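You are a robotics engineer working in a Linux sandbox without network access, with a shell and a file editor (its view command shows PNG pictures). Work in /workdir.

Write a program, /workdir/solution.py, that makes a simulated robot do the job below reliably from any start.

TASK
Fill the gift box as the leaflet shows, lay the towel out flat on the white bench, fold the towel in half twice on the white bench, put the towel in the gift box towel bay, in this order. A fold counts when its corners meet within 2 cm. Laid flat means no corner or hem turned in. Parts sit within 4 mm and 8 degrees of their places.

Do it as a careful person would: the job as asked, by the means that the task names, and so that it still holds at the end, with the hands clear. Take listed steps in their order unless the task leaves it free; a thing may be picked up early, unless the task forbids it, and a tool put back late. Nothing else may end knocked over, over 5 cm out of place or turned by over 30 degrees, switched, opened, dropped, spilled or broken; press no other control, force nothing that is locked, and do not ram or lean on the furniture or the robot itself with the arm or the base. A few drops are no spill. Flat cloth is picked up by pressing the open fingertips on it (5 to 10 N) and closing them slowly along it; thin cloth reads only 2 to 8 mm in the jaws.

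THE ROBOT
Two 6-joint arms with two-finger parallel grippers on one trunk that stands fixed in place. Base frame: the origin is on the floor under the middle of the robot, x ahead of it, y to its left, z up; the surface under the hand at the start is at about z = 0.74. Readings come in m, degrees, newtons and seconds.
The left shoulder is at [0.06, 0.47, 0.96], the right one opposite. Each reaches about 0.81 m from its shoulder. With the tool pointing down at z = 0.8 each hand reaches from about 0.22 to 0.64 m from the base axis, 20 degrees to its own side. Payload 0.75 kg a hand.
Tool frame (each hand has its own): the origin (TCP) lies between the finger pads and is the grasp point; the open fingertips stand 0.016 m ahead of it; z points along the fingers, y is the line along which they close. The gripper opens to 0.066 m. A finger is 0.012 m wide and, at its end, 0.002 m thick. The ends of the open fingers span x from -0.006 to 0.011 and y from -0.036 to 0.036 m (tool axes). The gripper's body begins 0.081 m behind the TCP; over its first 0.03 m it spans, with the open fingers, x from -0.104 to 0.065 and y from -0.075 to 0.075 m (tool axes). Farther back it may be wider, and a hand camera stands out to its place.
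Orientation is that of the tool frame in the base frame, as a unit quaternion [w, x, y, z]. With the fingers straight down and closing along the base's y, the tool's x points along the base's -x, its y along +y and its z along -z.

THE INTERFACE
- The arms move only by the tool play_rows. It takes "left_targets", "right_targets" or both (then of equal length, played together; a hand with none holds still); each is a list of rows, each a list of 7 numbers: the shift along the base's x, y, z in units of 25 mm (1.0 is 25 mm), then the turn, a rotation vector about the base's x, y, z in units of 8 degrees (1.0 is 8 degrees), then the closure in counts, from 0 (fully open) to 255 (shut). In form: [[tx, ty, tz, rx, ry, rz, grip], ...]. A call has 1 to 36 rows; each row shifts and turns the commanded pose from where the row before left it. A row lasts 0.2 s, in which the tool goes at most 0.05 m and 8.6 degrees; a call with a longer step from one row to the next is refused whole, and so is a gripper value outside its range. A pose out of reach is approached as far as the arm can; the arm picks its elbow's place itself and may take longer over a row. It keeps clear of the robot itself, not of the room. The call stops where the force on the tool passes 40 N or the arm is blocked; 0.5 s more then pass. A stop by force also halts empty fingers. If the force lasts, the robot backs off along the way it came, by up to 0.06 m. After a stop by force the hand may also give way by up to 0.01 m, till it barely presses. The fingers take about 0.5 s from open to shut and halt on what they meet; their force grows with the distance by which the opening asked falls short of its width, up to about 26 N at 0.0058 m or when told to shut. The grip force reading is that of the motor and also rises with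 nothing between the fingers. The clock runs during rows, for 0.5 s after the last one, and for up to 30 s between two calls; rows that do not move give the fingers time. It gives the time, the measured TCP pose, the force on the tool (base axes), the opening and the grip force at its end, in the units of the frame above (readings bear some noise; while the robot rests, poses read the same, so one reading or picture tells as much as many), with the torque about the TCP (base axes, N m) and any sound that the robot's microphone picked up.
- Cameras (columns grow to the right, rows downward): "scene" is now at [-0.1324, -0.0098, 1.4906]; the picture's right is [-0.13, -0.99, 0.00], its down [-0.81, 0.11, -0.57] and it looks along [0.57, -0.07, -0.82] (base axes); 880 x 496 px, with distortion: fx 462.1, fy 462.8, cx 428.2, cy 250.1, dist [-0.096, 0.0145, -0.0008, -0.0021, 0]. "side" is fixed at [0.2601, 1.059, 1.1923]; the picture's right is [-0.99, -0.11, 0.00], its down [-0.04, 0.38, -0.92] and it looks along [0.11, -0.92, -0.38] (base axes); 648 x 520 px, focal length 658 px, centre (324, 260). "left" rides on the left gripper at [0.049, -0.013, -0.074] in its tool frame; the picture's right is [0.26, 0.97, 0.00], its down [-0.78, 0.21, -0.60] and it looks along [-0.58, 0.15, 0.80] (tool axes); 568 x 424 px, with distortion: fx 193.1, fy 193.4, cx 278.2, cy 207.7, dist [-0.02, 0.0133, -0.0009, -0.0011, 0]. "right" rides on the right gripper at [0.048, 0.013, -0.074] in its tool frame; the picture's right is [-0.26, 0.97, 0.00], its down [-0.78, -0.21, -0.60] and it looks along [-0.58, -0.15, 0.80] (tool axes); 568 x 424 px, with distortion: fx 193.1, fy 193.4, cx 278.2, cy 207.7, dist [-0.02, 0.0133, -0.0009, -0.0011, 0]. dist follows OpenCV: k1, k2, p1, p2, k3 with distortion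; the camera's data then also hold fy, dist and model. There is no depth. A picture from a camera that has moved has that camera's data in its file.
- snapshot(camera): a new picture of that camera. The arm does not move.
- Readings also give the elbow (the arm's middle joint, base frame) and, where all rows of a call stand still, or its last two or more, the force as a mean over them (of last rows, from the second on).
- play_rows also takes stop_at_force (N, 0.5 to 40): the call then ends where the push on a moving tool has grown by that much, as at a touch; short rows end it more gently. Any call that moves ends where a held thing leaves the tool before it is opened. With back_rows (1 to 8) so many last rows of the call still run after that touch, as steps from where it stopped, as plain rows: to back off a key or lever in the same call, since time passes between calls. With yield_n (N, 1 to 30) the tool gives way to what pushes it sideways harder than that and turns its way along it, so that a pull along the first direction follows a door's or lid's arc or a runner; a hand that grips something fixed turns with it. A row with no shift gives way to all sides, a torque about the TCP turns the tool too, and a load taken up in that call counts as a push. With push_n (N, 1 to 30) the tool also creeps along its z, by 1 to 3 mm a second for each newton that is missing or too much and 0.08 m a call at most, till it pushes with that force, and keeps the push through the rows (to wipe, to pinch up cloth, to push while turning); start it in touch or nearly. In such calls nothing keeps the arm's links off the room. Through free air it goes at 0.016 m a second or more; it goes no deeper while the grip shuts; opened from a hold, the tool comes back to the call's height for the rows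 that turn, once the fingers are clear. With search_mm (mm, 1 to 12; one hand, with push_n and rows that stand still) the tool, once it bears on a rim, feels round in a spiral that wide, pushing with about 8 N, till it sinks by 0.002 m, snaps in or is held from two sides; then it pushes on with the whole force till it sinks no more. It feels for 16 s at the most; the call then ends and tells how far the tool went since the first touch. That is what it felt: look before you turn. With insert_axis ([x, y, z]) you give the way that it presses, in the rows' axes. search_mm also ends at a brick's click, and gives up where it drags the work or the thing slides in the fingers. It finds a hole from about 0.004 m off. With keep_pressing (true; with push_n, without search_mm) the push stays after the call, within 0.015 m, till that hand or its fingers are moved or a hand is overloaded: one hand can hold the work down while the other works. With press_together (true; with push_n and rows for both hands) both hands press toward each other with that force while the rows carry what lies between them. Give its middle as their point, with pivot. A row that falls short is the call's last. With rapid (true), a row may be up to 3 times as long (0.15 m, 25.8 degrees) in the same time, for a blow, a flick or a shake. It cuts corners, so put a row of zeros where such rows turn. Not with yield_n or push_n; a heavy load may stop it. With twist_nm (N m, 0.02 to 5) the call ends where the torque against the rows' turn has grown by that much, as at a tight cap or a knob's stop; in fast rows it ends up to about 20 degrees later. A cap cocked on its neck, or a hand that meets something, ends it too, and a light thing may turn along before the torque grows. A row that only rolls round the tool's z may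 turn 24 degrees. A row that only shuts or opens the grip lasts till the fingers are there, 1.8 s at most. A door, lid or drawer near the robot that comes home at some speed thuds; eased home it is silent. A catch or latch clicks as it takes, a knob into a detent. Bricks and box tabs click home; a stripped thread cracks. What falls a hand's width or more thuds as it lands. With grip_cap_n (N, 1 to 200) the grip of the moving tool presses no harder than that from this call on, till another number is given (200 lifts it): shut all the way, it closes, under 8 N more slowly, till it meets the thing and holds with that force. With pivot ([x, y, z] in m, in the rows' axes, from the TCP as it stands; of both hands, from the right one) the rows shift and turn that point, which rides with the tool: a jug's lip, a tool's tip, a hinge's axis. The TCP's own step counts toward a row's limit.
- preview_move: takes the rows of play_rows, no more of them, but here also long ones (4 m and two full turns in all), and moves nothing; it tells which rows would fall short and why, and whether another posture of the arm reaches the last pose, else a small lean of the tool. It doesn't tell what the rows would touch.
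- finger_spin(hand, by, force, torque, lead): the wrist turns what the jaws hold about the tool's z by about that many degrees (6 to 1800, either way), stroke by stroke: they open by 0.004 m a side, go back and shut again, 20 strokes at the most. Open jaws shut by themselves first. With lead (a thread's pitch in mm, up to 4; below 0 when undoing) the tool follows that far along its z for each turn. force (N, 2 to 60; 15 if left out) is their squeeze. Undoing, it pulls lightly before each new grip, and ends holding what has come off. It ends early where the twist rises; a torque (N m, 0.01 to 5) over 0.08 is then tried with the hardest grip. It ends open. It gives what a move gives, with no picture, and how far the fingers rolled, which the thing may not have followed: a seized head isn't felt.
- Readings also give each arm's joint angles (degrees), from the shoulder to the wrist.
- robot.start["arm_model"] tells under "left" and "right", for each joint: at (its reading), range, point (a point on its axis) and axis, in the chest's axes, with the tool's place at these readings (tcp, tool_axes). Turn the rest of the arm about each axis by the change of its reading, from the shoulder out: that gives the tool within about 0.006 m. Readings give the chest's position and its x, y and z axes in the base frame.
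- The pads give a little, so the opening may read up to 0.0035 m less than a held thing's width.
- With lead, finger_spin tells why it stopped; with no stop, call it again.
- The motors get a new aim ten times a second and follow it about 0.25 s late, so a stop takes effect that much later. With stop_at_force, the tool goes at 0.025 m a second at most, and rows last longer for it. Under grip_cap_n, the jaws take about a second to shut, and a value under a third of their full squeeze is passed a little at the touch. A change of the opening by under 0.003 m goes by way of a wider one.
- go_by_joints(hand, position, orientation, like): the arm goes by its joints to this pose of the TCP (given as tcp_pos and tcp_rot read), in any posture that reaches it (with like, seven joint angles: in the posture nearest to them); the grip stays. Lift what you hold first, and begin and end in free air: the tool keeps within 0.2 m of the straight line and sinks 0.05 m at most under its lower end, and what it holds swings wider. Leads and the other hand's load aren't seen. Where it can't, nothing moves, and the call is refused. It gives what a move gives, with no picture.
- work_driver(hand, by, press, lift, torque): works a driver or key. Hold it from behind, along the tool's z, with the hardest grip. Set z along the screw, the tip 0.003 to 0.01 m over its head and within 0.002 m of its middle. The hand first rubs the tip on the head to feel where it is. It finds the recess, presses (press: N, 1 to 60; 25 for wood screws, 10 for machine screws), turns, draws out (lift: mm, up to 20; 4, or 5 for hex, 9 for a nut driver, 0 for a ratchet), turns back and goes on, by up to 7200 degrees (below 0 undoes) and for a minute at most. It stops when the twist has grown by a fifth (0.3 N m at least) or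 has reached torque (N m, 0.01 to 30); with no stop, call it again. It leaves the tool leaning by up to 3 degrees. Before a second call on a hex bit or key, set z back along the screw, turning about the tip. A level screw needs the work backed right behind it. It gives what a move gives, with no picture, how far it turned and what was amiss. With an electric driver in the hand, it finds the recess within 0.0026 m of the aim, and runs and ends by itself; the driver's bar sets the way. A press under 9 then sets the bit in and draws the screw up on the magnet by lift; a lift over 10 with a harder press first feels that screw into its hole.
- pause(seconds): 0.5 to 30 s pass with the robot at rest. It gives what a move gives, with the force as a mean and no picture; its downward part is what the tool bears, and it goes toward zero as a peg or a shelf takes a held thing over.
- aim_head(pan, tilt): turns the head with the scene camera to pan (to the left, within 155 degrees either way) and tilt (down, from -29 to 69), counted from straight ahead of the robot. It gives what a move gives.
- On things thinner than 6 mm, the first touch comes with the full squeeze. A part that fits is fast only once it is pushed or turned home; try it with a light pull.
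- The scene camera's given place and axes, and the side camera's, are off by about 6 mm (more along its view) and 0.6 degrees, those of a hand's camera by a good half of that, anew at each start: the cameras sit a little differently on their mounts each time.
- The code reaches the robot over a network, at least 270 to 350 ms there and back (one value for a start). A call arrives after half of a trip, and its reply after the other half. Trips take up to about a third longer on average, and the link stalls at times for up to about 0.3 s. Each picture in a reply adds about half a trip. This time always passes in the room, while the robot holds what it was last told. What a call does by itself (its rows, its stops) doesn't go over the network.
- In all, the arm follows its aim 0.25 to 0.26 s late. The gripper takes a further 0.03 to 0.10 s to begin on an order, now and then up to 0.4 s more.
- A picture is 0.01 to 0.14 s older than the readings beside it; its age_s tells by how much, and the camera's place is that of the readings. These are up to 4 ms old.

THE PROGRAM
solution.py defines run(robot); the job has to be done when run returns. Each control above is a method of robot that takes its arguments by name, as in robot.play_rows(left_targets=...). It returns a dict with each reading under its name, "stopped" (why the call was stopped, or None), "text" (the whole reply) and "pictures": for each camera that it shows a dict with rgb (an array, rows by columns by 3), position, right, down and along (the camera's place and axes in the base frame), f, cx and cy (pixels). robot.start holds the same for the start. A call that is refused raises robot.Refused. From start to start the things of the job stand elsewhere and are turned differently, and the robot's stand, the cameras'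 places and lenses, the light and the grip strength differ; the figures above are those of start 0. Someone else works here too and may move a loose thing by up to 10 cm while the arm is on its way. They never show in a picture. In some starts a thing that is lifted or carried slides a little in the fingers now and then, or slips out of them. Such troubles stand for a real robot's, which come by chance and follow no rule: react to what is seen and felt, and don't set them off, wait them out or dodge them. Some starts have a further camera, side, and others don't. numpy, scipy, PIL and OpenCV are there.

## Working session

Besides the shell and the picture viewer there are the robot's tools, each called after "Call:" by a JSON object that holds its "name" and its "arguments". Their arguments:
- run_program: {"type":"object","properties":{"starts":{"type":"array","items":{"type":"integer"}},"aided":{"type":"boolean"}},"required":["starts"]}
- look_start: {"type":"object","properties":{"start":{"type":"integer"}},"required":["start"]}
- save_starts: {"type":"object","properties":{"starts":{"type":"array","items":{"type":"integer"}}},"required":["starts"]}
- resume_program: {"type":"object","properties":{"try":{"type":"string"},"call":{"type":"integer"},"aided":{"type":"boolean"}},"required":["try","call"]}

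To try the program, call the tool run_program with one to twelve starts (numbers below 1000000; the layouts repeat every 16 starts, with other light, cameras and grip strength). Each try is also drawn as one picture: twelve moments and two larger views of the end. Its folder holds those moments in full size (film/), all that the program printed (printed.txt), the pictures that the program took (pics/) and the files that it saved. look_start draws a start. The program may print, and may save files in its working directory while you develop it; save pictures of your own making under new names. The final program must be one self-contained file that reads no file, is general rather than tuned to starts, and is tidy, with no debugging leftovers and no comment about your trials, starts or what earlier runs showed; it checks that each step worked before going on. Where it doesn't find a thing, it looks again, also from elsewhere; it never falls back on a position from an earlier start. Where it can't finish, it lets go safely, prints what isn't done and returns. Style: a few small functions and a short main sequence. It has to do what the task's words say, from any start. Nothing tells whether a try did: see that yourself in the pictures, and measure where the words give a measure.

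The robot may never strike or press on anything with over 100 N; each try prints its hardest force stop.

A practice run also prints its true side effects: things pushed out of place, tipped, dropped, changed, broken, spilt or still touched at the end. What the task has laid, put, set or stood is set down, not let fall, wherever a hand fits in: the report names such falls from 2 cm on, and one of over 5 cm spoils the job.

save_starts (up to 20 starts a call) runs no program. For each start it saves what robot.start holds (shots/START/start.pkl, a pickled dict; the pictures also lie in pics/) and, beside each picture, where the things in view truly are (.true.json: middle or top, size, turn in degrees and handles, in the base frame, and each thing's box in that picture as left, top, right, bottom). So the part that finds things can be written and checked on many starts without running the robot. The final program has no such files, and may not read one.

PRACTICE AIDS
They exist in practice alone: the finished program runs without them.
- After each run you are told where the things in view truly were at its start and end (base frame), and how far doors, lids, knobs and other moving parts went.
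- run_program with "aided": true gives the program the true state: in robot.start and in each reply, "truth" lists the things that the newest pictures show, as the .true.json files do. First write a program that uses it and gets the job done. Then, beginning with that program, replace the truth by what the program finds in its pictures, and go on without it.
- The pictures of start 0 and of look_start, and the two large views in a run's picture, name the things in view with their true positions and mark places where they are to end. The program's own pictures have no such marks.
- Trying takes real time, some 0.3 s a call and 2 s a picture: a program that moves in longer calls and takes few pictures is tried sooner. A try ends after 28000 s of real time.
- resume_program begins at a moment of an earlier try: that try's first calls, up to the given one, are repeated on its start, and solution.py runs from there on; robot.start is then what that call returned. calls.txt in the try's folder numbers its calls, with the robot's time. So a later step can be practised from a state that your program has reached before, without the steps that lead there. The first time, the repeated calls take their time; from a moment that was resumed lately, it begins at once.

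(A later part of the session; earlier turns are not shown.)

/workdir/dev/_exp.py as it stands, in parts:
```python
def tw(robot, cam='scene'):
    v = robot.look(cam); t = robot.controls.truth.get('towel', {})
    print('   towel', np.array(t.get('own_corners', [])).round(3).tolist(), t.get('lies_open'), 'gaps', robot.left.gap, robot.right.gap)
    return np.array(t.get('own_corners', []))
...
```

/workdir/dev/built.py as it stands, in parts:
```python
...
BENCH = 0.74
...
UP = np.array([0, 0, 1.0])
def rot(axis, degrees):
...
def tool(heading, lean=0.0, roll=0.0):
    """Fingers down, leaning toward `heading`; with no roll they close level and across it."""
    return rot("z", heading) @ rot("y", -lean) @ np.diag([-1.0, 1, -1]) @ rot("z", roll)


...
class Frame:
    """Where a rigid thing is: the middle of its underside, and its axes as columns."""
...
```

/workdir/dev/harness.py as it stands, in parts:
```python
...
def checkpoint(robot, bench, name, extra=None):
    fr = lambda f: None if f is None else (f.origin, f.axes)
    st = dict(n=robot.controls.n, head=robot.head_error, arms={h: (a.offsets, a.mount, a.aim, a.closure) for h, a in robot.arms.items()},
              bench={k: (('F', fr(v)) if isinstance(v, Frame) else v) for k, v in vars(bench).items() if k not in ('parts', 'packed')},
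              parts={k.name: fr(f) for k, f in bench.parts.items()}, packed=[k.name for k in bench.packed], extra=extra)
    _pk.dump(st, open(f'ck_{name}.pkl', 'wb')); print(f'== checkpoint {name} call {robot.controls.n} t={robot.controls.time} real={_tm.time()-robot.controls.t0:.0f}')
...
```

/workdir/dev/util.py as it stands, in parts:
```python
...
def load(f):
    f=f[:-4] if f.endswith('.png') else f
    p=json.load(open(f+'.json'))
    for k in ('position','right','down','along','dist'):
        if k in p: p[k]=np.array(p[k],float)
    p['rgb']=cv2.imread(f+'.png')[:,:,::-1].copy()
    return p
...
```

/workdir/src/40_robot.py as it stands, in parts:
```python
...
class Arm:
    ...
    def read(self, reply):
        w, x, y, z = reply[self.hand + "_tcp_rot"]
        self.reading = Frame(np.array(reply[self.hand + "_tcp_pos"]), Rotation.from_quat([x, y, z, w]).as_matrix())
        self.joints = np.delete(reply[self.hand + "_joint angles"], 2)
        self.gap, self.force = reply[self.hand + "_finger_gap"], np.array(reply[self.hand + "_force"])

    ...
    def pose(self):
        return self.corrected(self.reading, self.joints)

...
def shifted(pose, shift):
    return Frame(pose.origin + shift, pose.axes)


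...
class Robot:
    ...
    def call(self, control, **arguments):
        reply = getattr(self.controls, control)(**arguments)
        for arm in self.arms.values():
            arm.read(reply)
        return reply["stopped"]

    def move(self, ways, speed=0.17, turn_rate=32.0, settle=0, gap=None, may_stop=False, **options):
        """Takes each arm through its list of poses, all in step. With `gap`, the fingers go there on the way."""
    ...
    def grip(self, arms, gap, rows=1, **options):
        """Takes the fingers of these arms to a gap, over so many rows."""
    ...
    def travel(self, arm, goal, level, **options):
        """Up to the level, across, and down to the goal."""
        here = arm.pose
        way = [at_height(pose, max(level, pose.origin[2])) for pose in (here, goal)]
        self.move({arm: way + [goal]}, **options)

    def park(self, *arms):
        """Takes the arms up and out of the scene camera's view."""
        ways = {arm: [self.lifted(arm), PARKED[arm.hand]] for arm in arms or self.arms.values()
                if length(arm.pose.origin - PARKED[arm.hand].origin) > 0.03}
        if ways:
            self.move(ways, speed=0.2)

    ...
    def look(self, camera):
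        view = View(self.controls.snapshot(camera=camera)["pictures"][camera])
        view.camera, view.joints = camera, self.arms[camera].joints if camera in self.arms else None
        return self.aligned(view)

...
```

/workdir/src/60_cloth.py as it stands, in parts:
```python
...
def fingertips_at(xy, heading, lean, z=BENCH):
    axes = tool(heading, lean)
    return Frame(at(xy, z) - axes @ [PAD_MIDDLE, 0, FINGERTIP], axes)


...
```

```bash
cd /workdir && cat src/60_cloth.py src/65_hang.py dev/harness.py dev/cloth0.py dev/mk.sh build.py dev/e_t8.py dev/e_t7.py dev/e_t6.py dev/e_t5.py dev/lib.py; ls runs
```

```text
# ---------------------------------------------------------------- handling cloth

def fingertips_at(xy, heading, lean, z=BENCH):
    axes = tool(heading, lean)
    return Frame(at(xy, z) - axes @ [PAD_MIDDLE, 0, FINGERTIP], axes)


def least_lean(arm, places, margin=2.0):
    """The least lean with which the fingertips reach all these (place, heading); None if there is none."""
    for lean in range(0, 43, 3):
        poses = [fingertips_at(xy, heading, lean, BENCH + z) for xy, heading in places for z in (0, 0.07)]
        if all(arm.reaches(pose, margin) for pose in poses):
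            return lean
    return None


def depth_in(mask):
    """For each place of the plan, how far it lies inside the mask."""
    return cv2.distanceTransform(mask.astype(np.uint8), cv2.DIST_L2, 5) * Plan.CELL


def pinch(robot, arm, pose, force=6):
    """Presses the open fingertips on the cloth at this pose and closes them slowly along it."""
    robot.move({arm: [shifted(pose, 0.012 * UP), shifted(pose, 0.002 * UP)]}, speed=0.05, may_stop=True)
    closures = np.r_[[arm.closure] * 2, np.linspace(arm.closure, 255, 8), 255, 255]
    robot.call("play_rows", **{arm.hand + "_targets": [[0, 0, 0, 0, 0, 0, int(c)] for c in closures]}, push_n=force,
               insert_axis=[0, 0, -1])
    arm.closure, arm.aim = 255, None
    print("  pinch", arm.hand, arm.gap, 1000 * (arm.pose.origin - pose.origin), arm.force)  # DEBUG


def heap_grip(robot, bench):
    """The arm and the pose with which to take hold of an outer part of the towel, off the tray's rim."""
    tray, grid, options = bench.tray_area(), Plan.grid(), []
    off_rim = np.minimum(depth_in(tray) + depth_in(~tray), 0.03)
    outward = np.linalg.norm(grid - grid[bench.towel].mean(0), axis=2)
    for arm, turn in itertools.product(robot.arms.values(), range(-60, 61, 15)):
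        heading = arm.azimuth(grid[bench.towel].mean(0)) + turn
        across = np.round(0.02 / Plan.CELL * rot("z", heading)[:2, 1]).astype(int)
        clear = np.minimum.reduce([np.roll(off_rim, side * across, (0, 1)) for side in (-1, 0, 1)])
        reach = np.linalg.norm(grid - shoulder(arm.hand)[:2], axis=2)
        worth = (np.minimum(depth_in(bench.towel), 0.022) + clear + 0.1 * outward - 0.3 * np.maximum(reach, 0.55)
                 - ~bench.towel)
        _, best, _, cell = cv2.minMaxLoc(worth.astype(np.float32))
        lean = least_lean(arm, [(Plan.places(cell), heading)])
        if lean is not None:
            options.append((best - abs(turn) / 20000, arm, fingertips_at(Plan.places(cell), heading, lean, BENCH + 0.008)))
    if not options:
        raise Trouble("the towel lies out of reach")
    return max(options, key=lambda option: option[0])[1:]


def take_heap(robot, bench):
    """Grips the towel anywhere; returns the arm that holds it."""
    survey(robot, bench)
    if not bench.towel.any():
        raise Trouble("the towel is not to be seen")
    arm, pose = heap_grip(robot, bench)
    robot.travel(arm, shifted(pose, 0.07 * UP), BENCH + 0.15, gap=0.036)
    pinch(robot, arm, pose)
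    robot.move({arm: [shifted(arm.pose, 0.1 * UP)]}, speed=0.1)
    print("  heap", arm.hand, pose.origin, arm.gap)  # DEBUG
    if arm.gap < 0.001:
        raise Trouble("the fingers missed the towel")
    return arm


def tray_grip(tray):
    return fingertips_at(tray.place([0.003 - TRAY_HALF[0], 0, 0]), tray.heading - 90, 0, BENCH + 0.008)


def slide_tray(robot, bench, goal):
    """Takes the tray by its near rim and slides it to the goal."""
    arm = robot.left
    for _ in range(3):
        robot.travel(arm, shifted(tray_grip(bench.tray), 0.06 * UP), BENCH + 0.14, settle=1, gap=0.04)
        expected, bench.tray = bench.tray, find_tray(robot.look(arm.hand)) or bench.tray
        print("  tray", bench.tray.origin - expected.origin, bench.tray.heading - expected.heading)  # DEBUG
        if length(bench.tray.origin - expected.origin) < 0.02:
            break
    robot.move({arm: [shifted(tray_grip(bench.tray), 0.03 * UP), tray_grip(bench.tray)]}, speed=0.06)
    robot.grip([arm], 0.0, rows=3)
    print("  tray gap", arm.gap)  # DEBUG
    robot.move({arm: [shifted(tray_grip(goal), 0.001 * UP)]}, speed=0.08, turn_rate=15)
    robot.grip([arm], 0.03)
    robot.move({arm: [shifted(arm.pose, 0.05 * UP)]}, speed=0.1)


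def tray_siding(robot, bench):
    """A place for the tray behind the part of the bench that the towel needs."""
    left_edge = Plan.grid()[bench.area & (np.abs(Plan.grid()[..., 0] - bench.front - 0.4) < 0.05)][:, 1].max()
    y = min(left_edge - 0.125, shoulder("left")[1])
    places = [level_frame((bench.front + depth + TRAY_HALF[0], y)) for depth in np.arange(0.39, 0.3, -0.005)]
    return next((place for place in places if robot.left.reaches(shifted(tray_grip(place), 0.06 * UP), 1.0)), places[-1])


# ---------------------------------------------------------------- finding the towel's corners in the air

HANGING_PLACE = np.array([0.39, 0.04, 1.43])


def pointing(arm, position, lean):
    """The tool at this position, leaning straight away from its shoulder."""
    return Frame(np.array(position, float), tool(arm.azimuth(np.array(position)), lean))


def steepest(arm, position):
    """The tool at this position, as nearly upright as the arm allows."""
    poses = [pointing(arm, position, lean) for lean in range(0, 121, 5)]
    return next((pose for pose in poses if arm.reaches(pose, 4)), poses[-1])


def outline_gaps(view, points):
    """How far each point lies outside the towel's outline in this view, and whether the view can tell."""
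    teal = opened(view.likeness(TOWEL_COLOUR) > 0.4, 1)
    pixels, scale = view.project(points), np.linalg.norm(points - view.eye, axis=1) / view.lens[0, 0]
    gaps = view.sample(cv2.distanceTransform((~teal).astype(np.uint8), cv2.DIST_L2, 5), pixels)
    shown = (view.sample(view.robot_mask & ~teal, pixels, 1.0) < 0.5) & ((points - view.eye) @ view.axes[:, 2] > 0.02)
    return gaps * scale * shown, shown


def lowest_tip(views, grip):
    """The lowest point of the towel that hangs from `grip`, carved out of its outlines; None if there is none."""
    low, high = grip - [0.15, 0.15, 0.58], grip + [0.15, 0.15, -0.08]
    for step in (0.006, 0.0015):
        points = np.stack(np.meshgrid(*(np.arange(a, b, step) for a, b in zip(low, high))), -1).reshape(-1, 3)
        gaps, shown = zip(*(outline_gaps(view, points) for view in views))
        cost = points[:, 2] + 3 * np.linalg.norm(gaps, axis=0)
        cost[(np.sum(shown, 0) < max(len(views) - 1, 2)) | (np.max(gaps, 0) > 0.01)] = np.inf
        if np.isinf(cost.min()):
            return None
        tip = points[cost < cost.min() + step].mean(0) if step < 0.002 else points[np.argmin(cost)]
        low, high = tip - 0.018, tip + 0.018
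    return tip


def rough_tip(view, grip):
    """The towel's lowest point in the scene camera's view, taken to hang plumb; None if nothing hangs there."""
    plumb = grip - np.arange(0.05, 0.6, 0.005)[:, None] * UP
    rows = plumb[:, None] + np.arange(-0.12, 0.12, 0.003)[:, None] * [0, 1, 0]
    covered = (view.sample(view.likeness(TOWEL_COLOUR), view.project(rows)) > 0.5).sum(1) > 1
    return plumb[covered][-1] if covered.sum() > 5 else None


def take_lowest_tip(robot, holder, arm):
    """Has `arm` grip the lowest tip of the towel that the other hand holds up; returns how far below it hung."""
    grip, views = holder.pose.origin, [robot.look("scene")]
    tip = rough_tip(views[0], grip)
    if tip is None:
        raise Trouble("the towel slipped out of the fingers")
    print("  rough", tip)  # DEBUG
    for turn in (-25, 22):
        way = rot("z", arm.azimuth(grip) + turn * SIDE[arm.hand])[:, 0]
        robot.swing({arm: pointing(arm, at(grip - 0.15 * way, max(tip[2] + 0.02, BENCH + 0.16)), 72)}, gap=FULL_GAP)
        views.append(robot.look(arm.hand))
        found = lowest_tip(views, grip)
        tip = tip if found is None else found
        print("  tip", found, robot.controls.near(tip))  # DEBUG
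    for back in (0.09, 0.035):
        goal = pointing(arm, tip + 0.013 * UP, 92)
        robot.move({arm: [shifted(goal, -back * goal.axes[:, 2])]}, speed=0.1)
        views.append(robot.look(arm.hand))
        tip = lowest_tip(views, grip)
        if tip is None:
            raise Trouble("the towel's lowest corner is not to be seen")
        print("  tip", tip, robot.controls.near(tip))  # DEBUG
    goal = pointing(arm, tip + 0.013 * UP, 92)
    robot.move({arm: [shifted(goal, 0.001 * goal.axes[:, 2])]}, speed=0.05)
    robot.grip([arm], 0.0, rows=4)
    print("  took", arm.gap, grip[2] - tip[2])  # DEBUG
    return grip[2] - tip[2]


def hand_over(robot, giver, taker):
    """Lets the towel go with one hand, and hangs it up with the other."""
    level = max(taker.pose.origin[2], 1.14)
    robot.move({taker: [pointing(taker, (0.39, 0.04 + 0.04 * SIDE[taker.hand], level), 60)],
                giver: [pointing(giver, (0.39, 0.04 + 0.06 * SIDE[giver.hand], level), 60)]}, speed=0.14)
    robot.grip([giver], FULL_GAP)
    away = pointing(giver, (0.33, 0.04 + 0.22 * SIDE[giver.hand], level + 0.03), 40)
    robot.move({giver: [away, away], taker: [taker.pose, steepest(taker, HANGING_PLACE)]}, speed=0.14, settle=4)


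import pickle as _pk, time as _tm, traceback as _tb
np.set_printoptions(precision=2, suppress=True, linewidth=170)
class Rec:
    """dev proxy: counts calls, logs replies"""
    def __init__(s, r, n=0):
        s.r, s.start, s.n, s.log, s.Refused, s.t0, s.last, s.truth = r, r.start, n, [], r.Refused, _tm.time(), r.start, {}
        s.time = r.start.get('time_s', 0); s.note(r.start)
    def note(s, o):
        for t in o.get('truth') or []: s.truth[t['name']] = t
    def near(s, p):
        c = np.array(s.truth.get('towel', {}).get('own_corners', []))
        if not len(c) or p is None: return ''
        k = int(np.argmin(np.linalg.norm(c - p, axis=1))); return f'corner {k} off {((p - c[k]) * 1000).round()} (z {c[:, 2]})'
    def __getattr__(s, name):
        def f(**a):
            o = getattr(s.r, name)(**a); s.n += 1; s.note(o)
            if 'time_s' in o: s.last = o; s.time = o['time_s']
            if o.get('stopped'): print('   [call', s.n, 'stopped:', o['stopped'][:90], ']')
            s.log.append((s.n, name, a, {k: ({c: {x: y for x, y in p.items() if x != 'rgb'} for c, p in v.items()} if k == 'pictures' else v) for k, v in o.items()}))
            return o
        return f
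_look = Robot.look
_views = []
def _look2(self, camera):
    v = _look(self, camera); c = self.controls
    cv2.imwrite(f'v{c.n:04d}_{camera}.png', v.rgb[:, :, ::-1])
    _views.append(dict(n=c.n, camera=camera, eye=v.eye, axes=v.axes, lens=v.lens, dist=v.dist, given=v.given, joints=v.joints, truth=dict(c.truth),
                       pose={h: (a.pose.origin, a.pose.axes, a.gap) for h, a in self.arms.items()}))
    print(f'   [{c.n} {camera}]')
    return v
Robot.look = _look2
def checkpoint(robot, bench, name, extra=None):
    fr = lambda f: None if f is None else (f.origin, f.axes)
    st = dict(n=robot.controls.n, head=robot.head_error, arms={h: (a.offsets, a.mount, a.aim, a.closure) for h, a in robot.arms.items()},
              bench={k: (('F', fr(v)) if isinstance(v, Frame) else v) for k, v in vars(bench).items() if k not in ('parts', 'packed')},
              parts={k.name: fr(f) for k, f in bench.parts.items()}, packed=[k.name for k in bench.packed], extra=extra)
    _pk.dump(st, open(f'ck_{name}.pkl', 'wb')); print(f'== checkpoint {name} call {robot.controls.n} t={robot.controls.time} real={_tm.time()-robot.controls.t0:.0f}')
def restore(controls, st):
    robot, bench = Robot(Rec(controls, st['n'])), Bench(); K = {k.name: k for k in LEAFLET}
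    robot.head_error = st['head']
    for h, v in st['arms'].items(): a = robot.arms[h]; a.offsets, a.mount, a.aim, a.closure = v; a.aim = None if a.aim is None or np.abs(a.aim).max() < 3 else a.aim
    for k, v in st['bench'].items(): setattr(bench, k, Frame(*v[1]) if isinstance(v, tuple) and v and isinstance(v[0], str) and v[0] == 'F' else v)
    if isinstance(bench.tray, np.ndarray): bench.tray = None
    bench.parts = {K[n]: Frame(*f) for n, f in st['parts'].items()}; bench.packed = {K[n] for n in st['packed']}
    return robot, bench
def run(controls):
    if STATE:
        import base64, zlib
        st = _pk.loads(zlib.decompress(base64.b64decode(STATE))); robot, bench = restore(controls, st); extra = st['extra']
    else:
        robot, bench, extra = Robot(Rec(controls)), Bench(), None
    try: experiment(robot, bench, extra)
    except Exception: print('\n'.join(l for l in _tb.format_exc().splitlines() if '^^' not in l and '~~' not in l)[-600:])
    _pk.dump(robot.controls.log, open('log.pkl', 'wb')); _pk.dump(_views, open('views.pkl', 'wb'))
    print(f'end t={robot.controls.time} real={_tm.time()-robot.controls.t0:.0f}')
    if QUIET: print('\n' * 1 + ' ' * 3000)
def tw(robot, cam='scene'):
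    v = robot.look(cam); t = robot.controls.truth.get('towel', {})
    print('   towel', np.array(t.get('own_corners', [])).round(3).tolist(), t.get('lies_open'), 'gaps', robot.left.gap, robot.right.gap)
    return np.array(t.get('own_corners', []))
def pinch0(robot, arms, poses, gap=0.04, force=6, rows=8):
    robot.move({a: [at_height(a.pose, max(a.pose.origin[2], 0.83)), at_height(p, max(a.pose.origin[2], 0.83)), shifted(p, 0.02 * UP)] for a, p in zip(arms, poses)}, gap=gap) if False else None
    for a, p in zip(arms, poses):
        robot.grip([a], gap)
        robot.travel(a, shifted(p, 0.025 * UP), 0.85, settle=1)
        robot.move({a: [shifted(p, 0.003 * UP)]}, speed=0.04)
        c0 = a.closure
        robot.call('play_rows', **{a.hand + '_targets': [[0, 0, 0, 0, 0, 0, int(c)] for c in [c0] * 3 + list(np.linspace(c0, 255, rows)) + [255] * 2]}, push_n=force, insert_axis=[0, 0, -1])
        a.closure, a.aim = 255, None
        print('   pinch', a.hand, 'gap', a.gap, 'tip z', (a.pose.place([PAD_MIDDLE, 0, FINGERTIP]) - p.place([PAD_MIDDLE, 0, FINGERTIP])) * 1000, a.force, robot.controls.last['text'][-200:].replace('\n', ' | ') if 0 else '')
def tip_pose(xy, heading, lean, z=BENCH, roll=0):
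    R = tool(heading, lean, roll); return Frame(at(xy, z) - R @ [PAD_MIDDLE, 0, FINGERTIP], R)
def jmove(robot, goals, rate=22, settle=1, gap=None):
    """joint-space move"""
    ways = {}
    n = max(2, max(int(np.abs(a.solve(g) - a.solve(a.pose)).max() / 8) + 1 for a, g in goals.items()))
    for a, g in goals.items():
        q0, q1 = a.solve(a.pose), a.solve(g)
        ways[a] = [Frame(*forward(a.hand, q0 + (q1 - q0) * s)) for s in np.linspace(0, 1, n + 1)[1:]]
    robot.move(ways, settle=settle, gap=gap)
def level_pose(arm, p, lean=90, back=0.0, turn=0):
    R = tool(arm.azimuth(np.array(p)) + turn, lean); return Frame(np.array(p) - back * R[:, 2], R)
def air_grab(robot, arm, k, lean=95):
    c = tw(robot)[k]
    jmove(robot, {arm: level_pose(arm, c + 0.012 * UP, lean, 0.14)}, gap=FULL_GAP)
    c = tw(robot, arm.hand)[k]
    robot.move({arm: [level_pose(arm, c + 0.012 * UP, lean, 0.04)]}, speed=0.08)
    c = tw(robot, arm.hand)[k]
    robot.move({arm: [level_pose(arm, c + 0.012 * UP, lean, -0.004)]}, speed=0.05)
    robot.grip([arm], 0, rows=4)
    tw(robot, arm.hand)
#!/bin/bash
# mk.sh exp [ck]
cd /workdir; cat dev/cloth0.py dev/$1.py > dev/_exp.py; python3 build.py dev/_exp.py $2
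"""python3 build.py dev/exp.py [checkpoint.pkl]  |  python3 build.py final"""
import sys, glob, base64, zlib, pickle
src=''.join(open(f).read() for f in sorted(glob.glob('/workdir/src/*.py')))
if sys.argv[1]=='final':
    src=''.join(l for l in src.splitlines(True) if '# DEBUG' not in l).rstrip()+'\n'
else:
    st=base64.b64encode(zlib.compress(open(sys.argv[2],'rb').read())).decode() if len(sys.argv)>2 else ''
    if st: print('resume at call',pickle.load(open(sys.argv[2],'rb'))['n'])
    src+=f'STATE={st!r}\nQUIET=False\n'+open('/workdir/dev/harness.py').read()+open(sys.argv[1]).read()
compile(src,'solution.py','exec'); open('/workdir/solution.py','w').write(src)
def experiment(robot, bench, extra):
    L, R = robot.left, robot.right
    c = np.array([0.41, 0.296]) + [0.0015, -0.003]; h = -19
    p = fingertips_at(c + 0.028 * rot('z', h)[:2, 0], h, 0)
    robot.travel(L, shifted(p, 0.05 * UP), BENCH + 0.12, gap=0.036, settle=1)
    tw(robot, 'left')
    pinch(robot, L, p)
    robot.move({L: [shifted(L.pose, 0.04 * UP)]}, speed=0.06)
    tw(robot, 'left')
    yl, yr = 0.335, -0.075
    def both(x, z, lean=20): return {L: Frame(np.array([x, yl, z]), tool(-35, lean)), R: Frame(np.array([x, yr, z]), tool(50, lean))}
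    robot.move({a: [p] for a, p in both(0.55, 1.09, 30).items()}, speed=0.12, settle=3)
    tw(robot); robot.look('side'); print(L.force, R.force)
    checkpoint(robot, bench, 'edge', extra)
    W = [both(0.58, 1.07, 32), both(0.53, 1.02, 25), both(0.29, 0.80), both(0.275, 0.772)]
    robot.move({a: [w[a] for w in W] for a in (L, R)}, speed=0.12, settle=1)
    tw(robot)
    checkpoint(robot, bench, 'laid', extra)
    robot.grip([L, R], 0.04, rows=3)
    robot.move({L: [shifted(L.pose, [-0.015, 0.015, 0.02]), shifted(L.pose, [-0.02, 0.03, 0.1])], R: [shifted(R.pose, [-0.015, -0.015, 0.02]), shifted(R.pose, [-0.02, -0.03, 0.1])]})
    robot.park()
    c = tw(robot); robot.look('side'); print(np.linalg.norm(c - np.roll(c, 1, 0), axis=1) * 1000)
    checkpoint(robot, bench, 'flat', extra)
def experiment(robot, bench, extra):
    L, R = robot.left, robot.right
    def both(x, z, yl, yr, lean=20): return {L: Frame(np.array([x, yl, z]), tool(-60, lean)), R: Frame(np.array([x, yr, z]), tool(55, lean))}
    robot.move({L: [pointing(L, (0.36, 0.22, 1.12), 45)], R: [pointing(R, (0.36, -0.06, 1.2), 55)]}, speed=0.14)
    yl, yr = 0.42, -0.08
    robot.move({a: [p] for a, p in both(0.28, 1.08, yl, yr, 25).items()}, speed=0.12, settle=3)
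    tw(robot); robot.look('side'); print(L.force, R.force)
    W = [both(0.29, 1.03, yl, yr), both(0.35, 0.99, yl, yr), both(0.55, 0.80, yl, yr), both(0.56, 0.772, yl, yr)]
    robot.move({a: [w[a] for w in W] for a in (L, R)}, speed=0.12, settle=1)
    tw(robot)
    checkpoint(robot, bench, 'crown', extra)
    robot.grip([L], 0.04)
    robot.move({L: [shifted(L.pose, [0, 0.03, 0.02]), shifted(L.pose, [0, 0.05, 0.1])]})
    robot.park(L)
    tw(robot); robot.look('side')
    checkpoint(robot, bench, 'crown2', extra)
def experiment(robot, bench, extra):
    L, R = robot.left, robot.right
    arm = take_heap(robot, bench)
    other = L if arm is R else R
    robot.move({arm: [steepest(arm, at(HANGING_PLACE, 1.1)), steepest(arm, at(HANGING_PLACE, 1.36))]}, speed=0.14, settle=4)
    checkpoint(robot, bench, 'hang', extra)
    take_lowest_tip(robot, arm, other)
    hand_over(robot, arm, other)
    checkpoint(robot, bench, 'hangA', extra)
    take_lowest_tip(robot, other, arm)
    checkpoint(robot, bench, 'diag', extra)
def experiment(robot, bench, extra):
    L, R = robot.left, robot.right
    arm = take_heap(robot, bench); home = bench.tray
    spot = np.array([bench.front + 0.15, 0.0])
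    h = arm.azimuth(spot)
    robot.move({arm: [fingertips_at(arm.pose.origin, h, 25, 1.08), fingertips_at(spot, h, 25, 1.08), fingertips_at(spot, h, 15, BENCH + 0.04)]}, speed=0.12)
    robot.grip([arm], FULL_GAP)
    robot.move({arm: [shifted(arm.pose, 0.1 * UP)]})
    survey(robot, bench)
    goal = tray_siding(robot, bench); print(goal.origin, bench.front)
    slide_tray(robot, bench, goal)
    checkpoint(robot, bench, 'tray', (home.origin, home.axes))
    arm = take_heap(robot, bench)
    other = L if arm is R else R
    robot.move({arm: [level_pose(arm, (0.42, 0.05, 1.1), 45), level_pose(arm, (0.42, 0.05, 1.3), 80)]}, speed=0.12, settle=2)
    tw(robot)
    checkpoint(robot, bench, 'hang', (home.origin, home.axes))
import glob, sys, types, json, pickle
sys.path.insert(0,'/workdir/dev')
import util
from util import load, truth, save, grid
_src=''.join(open(f).read() for f in sorted(glob.glob('/workdir/src/*.py')))
open('/workdir/dev/built.py','w').write(_src)
from built import *
np.set_printoptions(precision=3,suppress=True,linewidth=170)
NAMES={'blue':'shampoo bottle','green':'body wash bottle','pink':'lotion bottle','yellow':'bath oil bottle','purple':'bath salt jar','white':'hand cream jar','orange':'candle tin'}
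def scene_pic(i): return load(sorted(glob.glob(f'/workdir/runs/003_start{i}/pics/*scene.png'))[1])
K={k.name:k for k in LEAFLET}
def views(run):
    out={}
    for d in pickle.load(open(f'/workdir/runs/{run}/views.pkl','rb')):
        v=View.__new__(View); v.rgb=cv2.imread(f"/workdir/runs/{run}/v{d['n']:04d}_{d['camera']}.png")[:,:,::-1].copy()
        v.eye,v.axes,v.lens,v.dist,v.given,v.joints,v.camera=d['eye'],d['axes'],d['lens'],d['dist'],d['given'],d['joints'],d['camera']
        v.truth=d['truth']; v.pose={h:Frame(p[0],p[1]) for h,p in d['pose'].items()}; v.gap={h:p[2] for h,p in d['pose'].items()}
        out[d['n']]=v
    return out
def zoom(view,centre,half,scale,marks=()):
    x,y=int(centre[0])-half,int(centre[1])-half
    M=np.array([[scale,0,-(x-0.5)*scale-0.5],[0,scale,-(y-0.5)*scale-0.5]],float)
    im=cv2.warpAffine(view.rgb,M,(2*half*scale,2*half*scale),flags=cv2.INTER_CUBIC)
    for px,col in marks:
        for p in np.reshape(px,(-1,2)):
            q=M@[p[0],p[1],1]
            if np.abs(q).max()<9999: cv2.circle(im,(int(round(q[0])),int(round(q[1]))),1,col,-1)
    return im
002_start0
003_start0
003_start1
003_start10
003_start11
003_start2
003_start3
003_start4
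003_start5
003_start6
003_start7
003_start8
003_start9
004_start0
004_start5
004_start6
005_start0
006_start0
007_start0
008_start0
009_start0
010_start0
011_start0
012_start0
013_start0
014_start0
015_start0
016_start0
017_start0
018_start0
019_start0
020_start0
021_start0
```

View /workdir/start0/pics/000_scene.png

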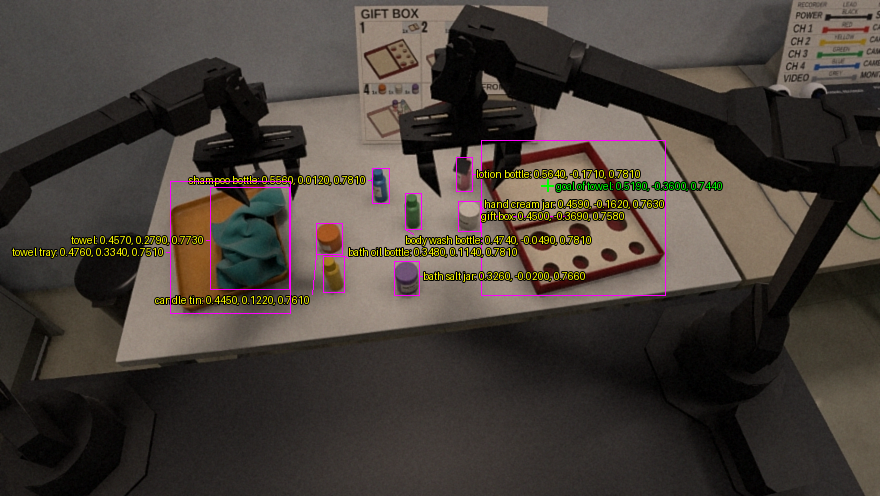

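```bash
cd /workdir && ls runs/018_start0 runs/021_start0; cat dev/e_t9.py; cat runs/021_start0/printed.txt | head -50; cat dev/m.py dev/ma.sh; python3 - <<'E'
import json,glob
f=sorted(glob.glob('/workdir/shots/0/pics/*scene*.true.json'))
print(f)
for t in json.load(open(f[0])) if isinstance(json.load(open(f[0])),list) else json.load(open(f[0])).items():
    print(str(t)[:700])
E
```

```text
runs/018_start0:
calls.txt
ck_crown.pkl
ck_crown2.pkl
film
film.png
log.pkl
pics
printed.txt
solution.py
v0208_scene.png
v0209_side.png
v0211_scene.png
v0215_scene.png
v0216_side.png
views.pkl

runs/021_start0:
calls.txt
film
film.png
log.pkl
pics
printed.txt
solution.py
v0218_left.png
v0223_left.png
v0227_left.png
v0232_left.png
v0236_left.png
v0241_left.png
views.pkl
def experiment(robot, bench, extra):
    L, R = robot.left, robot.right
    def rows(cl, **o):
        robot.call('play_rows', left_targets=[[0, 0, 0, 0, 0, 0, int(c)] for c in cl], **o); L.closure, L.aim = cl[-1], None
        return f'z {1000 * (L.pose.place([PAD_MIDDLE, 0, FINGERTIP])[2] - BENCH):.1f} F {L.force[2]} gap {L.gap}'
    robot.travel(L, fingertips_at((0.42, 0.29), -19, 0, BENCH + 0.05), BENCH + 0.12, gap=0.036, settle=1)
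    for gap, force, pre, n, inset in ((0.036, 8, 8, 20, 0.028), (0.05, 8, 8, 12, 0.035), (0.066, 8, 8, 15, 0.045)):
        c = tw(robot, 'left'); h = -19
        p = fingertips_at(c[1, :2] + [0.0015, -0.003] + inset * rot('z', h)[:2, 0], h, 0)
        robot.travel(L, shifted(p, 0.008 * UP), BENCH + 0.04, gap=gap, settle=1)
        a = rows([L.closure] * pre, push_n=force)
        b = rows(list(np.linspace(L.closure, 255, n)) + [255] * 2, push_n=force)
        robot.move({L: [shifted(p, 0.035 * UP)]}, speed=0.05, may_stop=True)
        print('TEST', gap, force, pre, n, '|', a, '|', b, '| lifted gap', L.gap)
        tw(robot, 'left')
        robot.move({L: [shifted(p, 0.01 * UP)]}, speed=0.05, may_stop=True); robot.grip([L], gap); robot.move({L: [shifted(p, 0.05 * UP)]}, speed=0.05)
   [218 left]
   towel [[0.623, 0.423, 0.759], [0.41, 0.296, 0.749], [0.557, -0.087, 0.764], [0.419, 0.047, 0.743]] 0.6 gaps 0.036 0.0022
TEST 0.036 8 8 20 | z 5.7 F 10.7 gap 0.036 | z 5.7 F 10.1 gap 0.0013 | lifted gap 0.0
   [223 left]
   towel [[0.617, 0.423, 0.756], [0.407, 0.294, 0.749], [0.557, -0.087, 0.763], [0.414, 0.048, 0.743]] 0.6 gaps 0.0 0.0022
   [227 left]
   towel [[0.617, 0.423, 0.756], [0.41, 0.296, 0.748], [0.557, -0.088, 0.763], [0.414, 0.048, 0.743]] 0.6 gaps 0.036 0.0022
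TEST 0.05 8 8 12 | z 5.6 F 10.3 gap 0.0499 | z 5.6 F 10.2 gap 0.0038 | lifted gap 0.0037
   [232 left]
   towel [[0.606, 0.423, 0.75], [0.414, 0.29, 0.784], [0.557, -0.087, 0.762], [0.409, 0.054, 0.743]] 0.59 gaps 0.0037 0.0022
   [236 left]
   towel [[0.608, 0.422, 0.749], [0.406, 0.297, 0.748], [0.557, -0.087, 0.762], [0.408, 0.054, 0.743]] 0.61 gaps 0.0502 0.0022
TEST 0.066 8 8 15 | z 5.9 F 10.8 gap 0.0659 | z 6.0 F 10.2 gap 0.0045 | lifted gap 0.0045
   [241 left]
   towel [[0.59, 0.421, 0.743], [0.416, 0.287, 0.794], [0.554, -0.084, 0.762], [0.405, 0.062, 0.743]] 0.57 gaps 0.0045 0.0022
end t=501.3 real=178
"""m.py run cols scale n1 n2[:x0,y0,x1,y1] ... -> v/a.png"""
import sys,glob,cv2,numpy as np,os
from util import grid
run=sorted(glob.glob(f'/workdir/runs/{sys.argv[1]}*'))[-1]; cols=int(sys.argv[2]); sc=float(sys.argv[3]); ims=[]
if os.path.exists('/workdir/v/a.png'): os.remove('/workdir/v/a.png')
names=sys.argv[4:] or [os.path.basename(f)[1:5] for f in sorted(glob.glob(run+'/v0*.png'))]
for a in names:
    n,*c=a.split(':'); im=cv2.imread(glob.glob(f'{run}/v{int(n):04d}_*.png')[0])
    if c: x0,y0,x1,y1=map(int,c[0].split(',')); im=im[y0:y1,x0:x1]
    im=cv2.resize(im,None,fx=sc,fy=sc,interpolation=cv2.INTER_AREA if sc<1 else cv2.INTER_CUBIC)
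    im=np.clip(255*(im/255.)**0.8,0,255).astype(np.uint8); cv2.putText(im,str(int(n)),(3,14),0,0.5,(0,255,255),1); ims.append(im)
cv2.imwrite('/workdir/v/a.png',grid(ims,cols))
#!/bin/bash
# ma.sh run cols scale [skip]
cd /workdir; python3 dev/m.py $1 $2 $3 $(ls runs/$1*/ | grep '^v0' | tail -n +$((${4:-0}+1)) | sed -E 's/v0*([0-9]+)_scene.*/\1:130,30,698,454/; s/v0*([0-9]+)_side.*/\1:40,60,608,484/; s/v0*([0-9]+)_.*/\1/')
['/workdir/shots/0/pics/000_scene.true.json']
('time_s', 0.0)
('things', [{'name': 'gift box', 'centre': [0.45, -0.369, 0.758], 'size': [0.33, 0.266, 0.036], 'yaw': -173.0, 'tilt': 0, 'foot_top_z': [0.74, 0.776], 'box': [481, 140, 665, 295]}, {'name': 'shampoo bottle', 'centre': [0.556, 0.012, 0.781], 'size': [0.03, 0.03, 0.082], 'yaw': -158.0, 'tilt': 0, 'foot_top_z': [0.74, 0.822], 'box': [372, 168, 389, 203]}, {'name': 'body wash bottle', 'centre': [0.474, -0.049, 0.781], 'size': [0.03, 0.03, 0.082], 'yaw': 112.0, 'tilt': 0, 'foot_top_z': [0.74, 0.822], 'box': [405, 193, 421, 229]}, {'name': 'lotion bottle', 'centre': [0.564, -0.171, 0.781], 'size': [0.03, 0.03, 0.082], 'yaw': 162.0, 'tilt': 0, 'foot_top_z': [0.74, 0.822], 'box': [456, 157, 472, 191
```

```bash
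cd /workdir && python3 - <<'E'
import re
s=open('src/60_cloth.py').read()
a=s.index('def pinch('); b=s.index('def heap_grip')
s=s[:a]+'''def press_rows(robot, closures, force):
    """Runs the fingers of these arms through their closures while the fingertips press down."""
    robot.call("play_rows", push_n=force, **{arm.hand + "_targets": [[0, 0, 0, 0, 0, 0, int(c)] for c in row]
                                             for arm, row in closures.items()})
    for arm, row in closures.items():
        arm.closure, arm.aim = row[-1], None


def pinch(robot, poses, force=8):
    """Presses the open fingertips on the cloth at these poses and closes them slowly along it."""
    robot.move({arm: [shifted(pose, 0.016 * UP), shifted(pose, 0.008 * UP)] for arm, pose in poses.items()}, speed=0.05,
               may_stop=True)
    press_rows(robot, {arm: [arm.closure] * 7 for arm in poses}, force)
    press_rows(robot, {arm: np.r_[np.linspace(arm.closure, 255, 12), 255, 255] for arm in poses}, force)
    print("  pinch", [(arm.hand, arm.gap, 1000 * (arm.pose.origin - pose.origin)) for arm, pose in poses.items()])  # DEBUG


'''+s[b:]
s=s.replace("gap=0.036)\n    pinch(robot, arm, pose)","gap=0.05)\n    pinch(robot, {arm: pose})")
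open('src/60_cloth.py','w').write(s)
E
cat > dev/e_t8.py <<'E'
def experiment(robot, bench, extra):
    L, R = robot.left, robot.right
    c = np.array([0.41, 0.296]) + [0.0015, -0.003]; h = -19
    p = fingertips_at(c + 0.035 * rot('z', h)[:2, 0], h, 0)
    robot.travel(L, shifted(p, 0.05 * UP), BENCH + 0.12, gap=0.05, settle=1)
    pinch(robot, {L: p})
    robot.move({L: [shifted(L.pose, 0.04 * UP)]}, speed=0.06)
    yl, yr = 0.32, -0.075
    def both(x, z, lean=20): return {L: Frame(np.array([x, yl, z]), tool(-35, lean)), R: Frame(np.array([x, yr, z]), tool(45, lean))}
    robot.move({a: [p] for a, p in both(0.5, 1.09, 45).items()}, speed=0.12, settle=3)
    tw(robot); robot.look('side'); print(L.force, R.force)
    checkpoint(robot, bench, 'edge', extra)
    W = [both(0.57, 1.07, 50), both(0.53, 1.02, 40), both(0.29, 0.80), both(0.275, 0.772)]
    robot.move({a: [w[a] for w in W] for a in (L, R)}, speed=0.12, settle=1)
    tw(robot)
    checkpoint(robot, bench, 'laid', extra)
    robot.grip([L, R], 0.04, rows=3)
    robot.move({L: [shifted(L.pose, [-0.015, 0.015, 0.02]), shifted(L.pose, [-0.02, 0.03, 0.1])], R: [shifted(R.pose, [-0.015, -0.015, 0.02]), shifted(R.pose, [-0.02, -0.03, 0.1])]})
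    robot.park()
    c = tw(robot); robot.look('side'); print(np.linalg.norm(c - np.roll(c, 1, 0), axis=1) * 1000)
    checkpoint(robot, bench, 'flat', extra)
E
dev/mk.sh e_t8 runs/018_start0/ck_crown2.pkl
```

```text
resume at call 216
```

Call:
{"name": "resume_program", "arguments": {"try": "018_start0", "call": 216, "aided": true}}

```text
start 0: the program ran to its end; ended at 468 s after 15 calls; force stops 0; side effects: gift tray was pushed out of place; picture: runs/022_start0/film.png
truly, at the start (base frame, m): gift box middle [0.45, -0.369, 0.758], turned -173.0 degrees; shampoo bottle middle [0.556, 0.012, 0.781], turned -158.0 degrees; body wash bottle middle [0.474, -0.049, 0.781], turned 112.0 degrees; lotion bottle middle [0.564, -0.171, 0.781], turned 162.0 degrees; bath oil bottle middle [0.348, 0.114, 0.781], turned 98.0 degrees; bath salt jar middle [0.326, -0.02, 0.766], turned -52.0 degrees; hand cream jar middle [0.459, -0.162, 0.763], turned -168.0 degrees; candle tin middle [0.445, 0.122, 0.761], turned -161.0 degrees; towel middle [0.457, 0.279, 0.773], its own corners [[0.359, 0.289, 0.747], [0.447, 0.339, 0.747], [0.6, 0.235, 0.757], [0.488, 0.351, 0.798]], 23% lying open; white bench top [0.59, -0.08, 0.74], turned -90.0 degrees; gift box towel bay top [0.519, -0.36, 0.744], turned -173.0 degrees; towel tray middle [0.476, 0.334, 0.751], turned -75.0 degrees
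truly, at the end (base frame, m): gift box middle [0.451, -0.366, 0.758], turned -173.0 degrees; shampoo bottle middle [0.335, -0.476, 0.785], turned -163.0 degrees; body wash bottle middle [0.325, -0.414, 0.785], turned 78.0 degrees; lotion bottle middle [0.319, -0.353, 0.785], turned -154.0 degrees; bath oil bottle middle [0.311, -0.29, 0.785], turned 69.0 degrees; bath salt jar middle [0.399, -0.459, 0.77], turned -110.0 degrees; hand cream jar middle [0.388, -0.374, 0.767], turned 170.0 degrees; candle tin middle [0.379, -0.291, 0.765], turned -69.0 degrees; towel middle [0.479, -0.024, 0.752], its own corners [[0.59, 0.154, 0.743], [0.406, -0.027, 0.743], [0.264, -0.059, 0.746], [0.364, -0.053, 0.743]], 41% lying open; white bench top [0.59, -0.08, 0.74], turned -90.0 degrees; gift box towel bay top [0.52, -0.357, 0.744], turned -173.0 degrees; grey lead middle [0.384, -0.905, 0.743]; grey plug middle [0.522, -0.859, 0.746], turned -90.0 degrees
  pinch [('left', 0.0, array([ 1.68, -1.1 ,  6.16]))]
   [223 scene]
   towel [[0.601, 0.151, 0.743], [0.392, 0.004, 0.745], [0.497, -0.076, 1.082], [0.524, -0.109, 0.909]] 0.26 gaps 0.0 0.0022
   [224 side]
[ 0.4 -2.1 -5. ] [ 5.2  2.3 -2.3]
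== checkpoint edge call 224 t=450.3 real=71
   [226 scene]
   towel [[0.59, 0.154, 0.743], [0.405, -0.027, 0.743], [0.27, -0.081, 0.764], [0.363, -0.053, 0.743]] 0.39 gaps 0.0 0.0022
== checkpoint laid call 226 t=457.0 real=97
   [230 scene]
   towel [[0.59, 0.154, 0.743], [0.406, -0.027, 0.743], [0.264, -0.059, 0.746], [0.364, -0.053, 0.743]] 0.41 gaps 0.04 0.0402
   [231 side]
[306.47 258.1  145.59 100.22]
== checkpoint flat call 231 t=466.4 real=124
end t=466.4 real=124
```

```bash
cd /workdir && python3 dev/m.py 018 2 0.9 208:130,30,698,454 211:130,30,698,454 215:130,30,698,454 216:40,60,608,484
```

```text
(no output)
```

View /workdir/v/a.png

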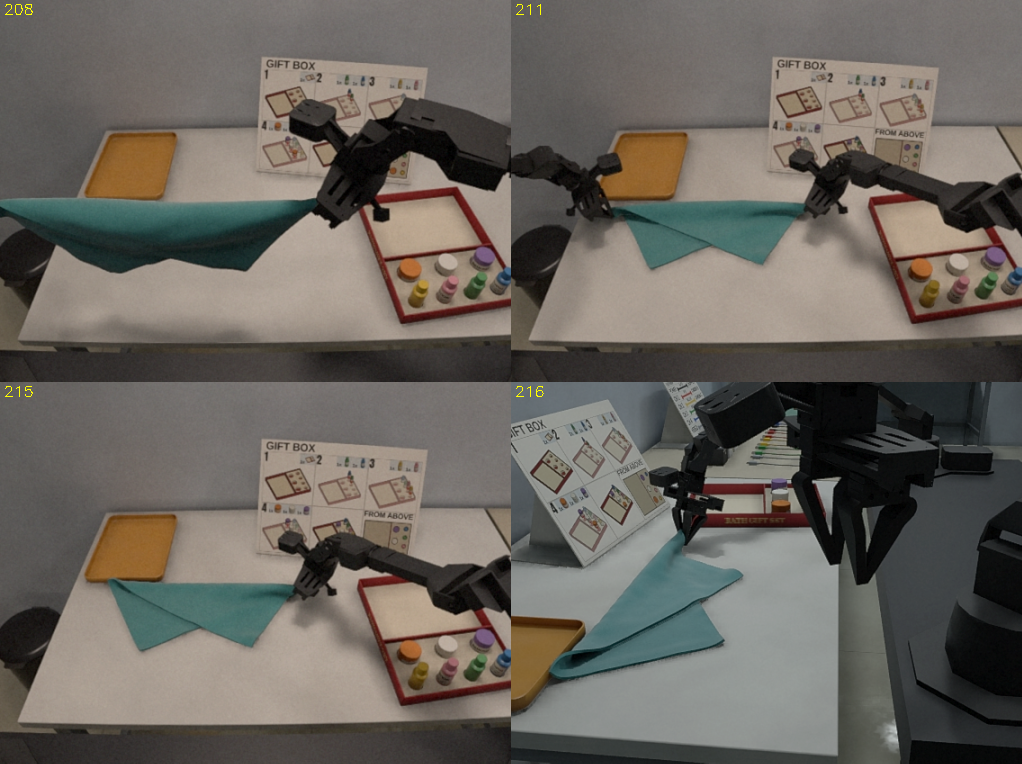

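```bash
cd /workdir && python3 - <<'E'
s=open('dev/e_t8.py').read()
s=s.replace("h = -19\n    p = fingertips_at(c + 0.035 * rot('z', h)[:2, 0], h, 0)","h = 21\n    p = fingertips_at(c + 0.045 * rot('z', -69)[:2, 0] + 0.014 * rot('z', 21)[:2, 0], h, 0)")
s=s.replace("gap=0.05, settle=1)","gap=0.066, settle=1)")
s=s.replace("    yl, yr = 0.32, -0.075\n","    tw(robot, 'left')\n    if L.gap < 0.001: return\n    yl, yr = 0.28, -0.075\n")
s=s.replace("tool(-35, lean)","tool(0, lean)")
open('dev/e_t8.py','w').write(s)
E
dev/mk.sh e_t8 runs/018_start0/ck_crown2.pkl
```

```text
resume at call 216
```

Call:
{"name": "resume_program", "arguments": {"try": "018_start0", "call": 216, "aided": true}}

```text
start 0: the program ran to its end; ended at 469 s after 16 calls; force stops 0; side effects: gift tray was pushed out of place; picture: runs/023_start0/film.png
truly, at the start (base frame, m): gift box middle [0.45, -0.369, 0.758], turned -173.0 degrees; shampoo bottle middle [0.556, 0.012, 0.781], turned -158.0 degrees; body wash bottle middle [0.474, -0.049, 0.781], turned 112.0 degrees; lotion bottle middle [0.564, -0.171, 0.781], turned 162.0 degrees; bath oil bottle middle [0.348, 0.114, 0.781], turned 98.0 degrees; bath salt jar middle [0.326, -0.02, 0.766], turned -52.0 degrees; hand cream jar middle [0.459, -0.162, 0.763], turned -168.0 degrees; candle tin middle [0.445, 0.122, 0.761], turned -161.0 degrees; towel middle [0.457, 0.279, 0.773], its own corners [[0.359, 0.289, 0.747], [0.447, 0.339, 0.747], [0.6, 0.235, 0.757], [0.488, 0.351, 0.798]], 23% lying open; white bench top [0.59, -0.08, 0.74], turned -90.0 degrees; gift box towel bay top [0.519, -0.36, 0.744], turned -173.0 degrees; towel tray middle [0.476, 0.334, 0.751], turned -75.0 degrees
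truly, at the end (base frame, m): gift box middle [0.451, -0.366, 0.758], turned -173.0 degrees; shampoo bottle middle [0.335, -0.476, 0.785], turned -163.0 degrees; body wash bottle middle [0.325, -0.414, 0.785], turned 78.0 degrees; lotion bottle middle [0.319, -0.353, 0.785], turned -154.0 degrees; bath oil bottle middle [0.311, -0.29, 0.785], turned 69.0 degrees; bath salt jar middle [0.399, -0.459, 0.77], turned -110.0 degrees; hand cream jar middle [0.388, -0.374, 0.767], turned 170.0 degrees; candle tin middle [0.379, -0.291, 0.765], turned -69.0 degrees; towel middle [0.345, 0.172, 0.749], its own corners [[0.488, 0.38, 0.743], [0.284, 0.289, 0.743], [0.274, -0.077, 0.747], [0.349, 0.118, 0.743]], 53% lying open; white bench top [0.59, -0.08, 0.74], turned -90.0 degrees; gift box towel bay top [0.52, -0.357, 0.744], turned -173.0 degrees; grey lead middle [0.384, -0.905, 0.743]; grey plug middle [0.522, -0.859, 0.746], turned -90.0 degrees
  pinch [('left', 0.0045, array([ 5.55, -2.45,  5.62]))]
   [222 left]
   towel [[0.61, 0.423, 0.749], [0.426, 0.265, 0.745], [0.553, -0.082, 0.764], [0.404, 0.066, 0.743]] 0.56 gaps 0.0043 0.0022
   [224 scene]
   towel [[0.526, 0.37, 0.889], [0.511, 0.273, 1.042], [0.495, -0.075, 1.08], [0.498, 0.107, 0.969]] 0.21 gaps 0.0043 0.0022
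   [225 side]
[-0.3 -2.8 -4.8] [ 6.9  5.8 -0.9]
== checkpoint edge call 225 t=451.9 real=89
   [227 scene]
   towel [[0.488, 0.38, 0.743], [0.284, 0.289, 0.743], [0.27, -0.08, 0.765], [0.349, 0.117, 0.743]] 0.52 gaps 0.0043 0.0022
== checkpoint laid call 227 t=458.6 real=112
   [231 scene]
   towel [[0.488, 0.38, 0.743], [0.284, 0.289, 0.743], [0.274, -0.077, 0.747], [0.349, 0.118, 0.743]] 0.53 gaps 0.0397 0.0402
   [232 side]
[296.59 223.38 366.16 208.96]
== checkpoint flat call 232 t=467.9 real=133
end t=467.9 real=133
```

```bash
cd /workdir && python3 dev/m.py 023 3 0.7 222 224:130,30,698,454 225:40,60,608,484 227:130,30,698,454 231:130,30,698,454 232:40,60,608,484
```

```text
(no output)
```

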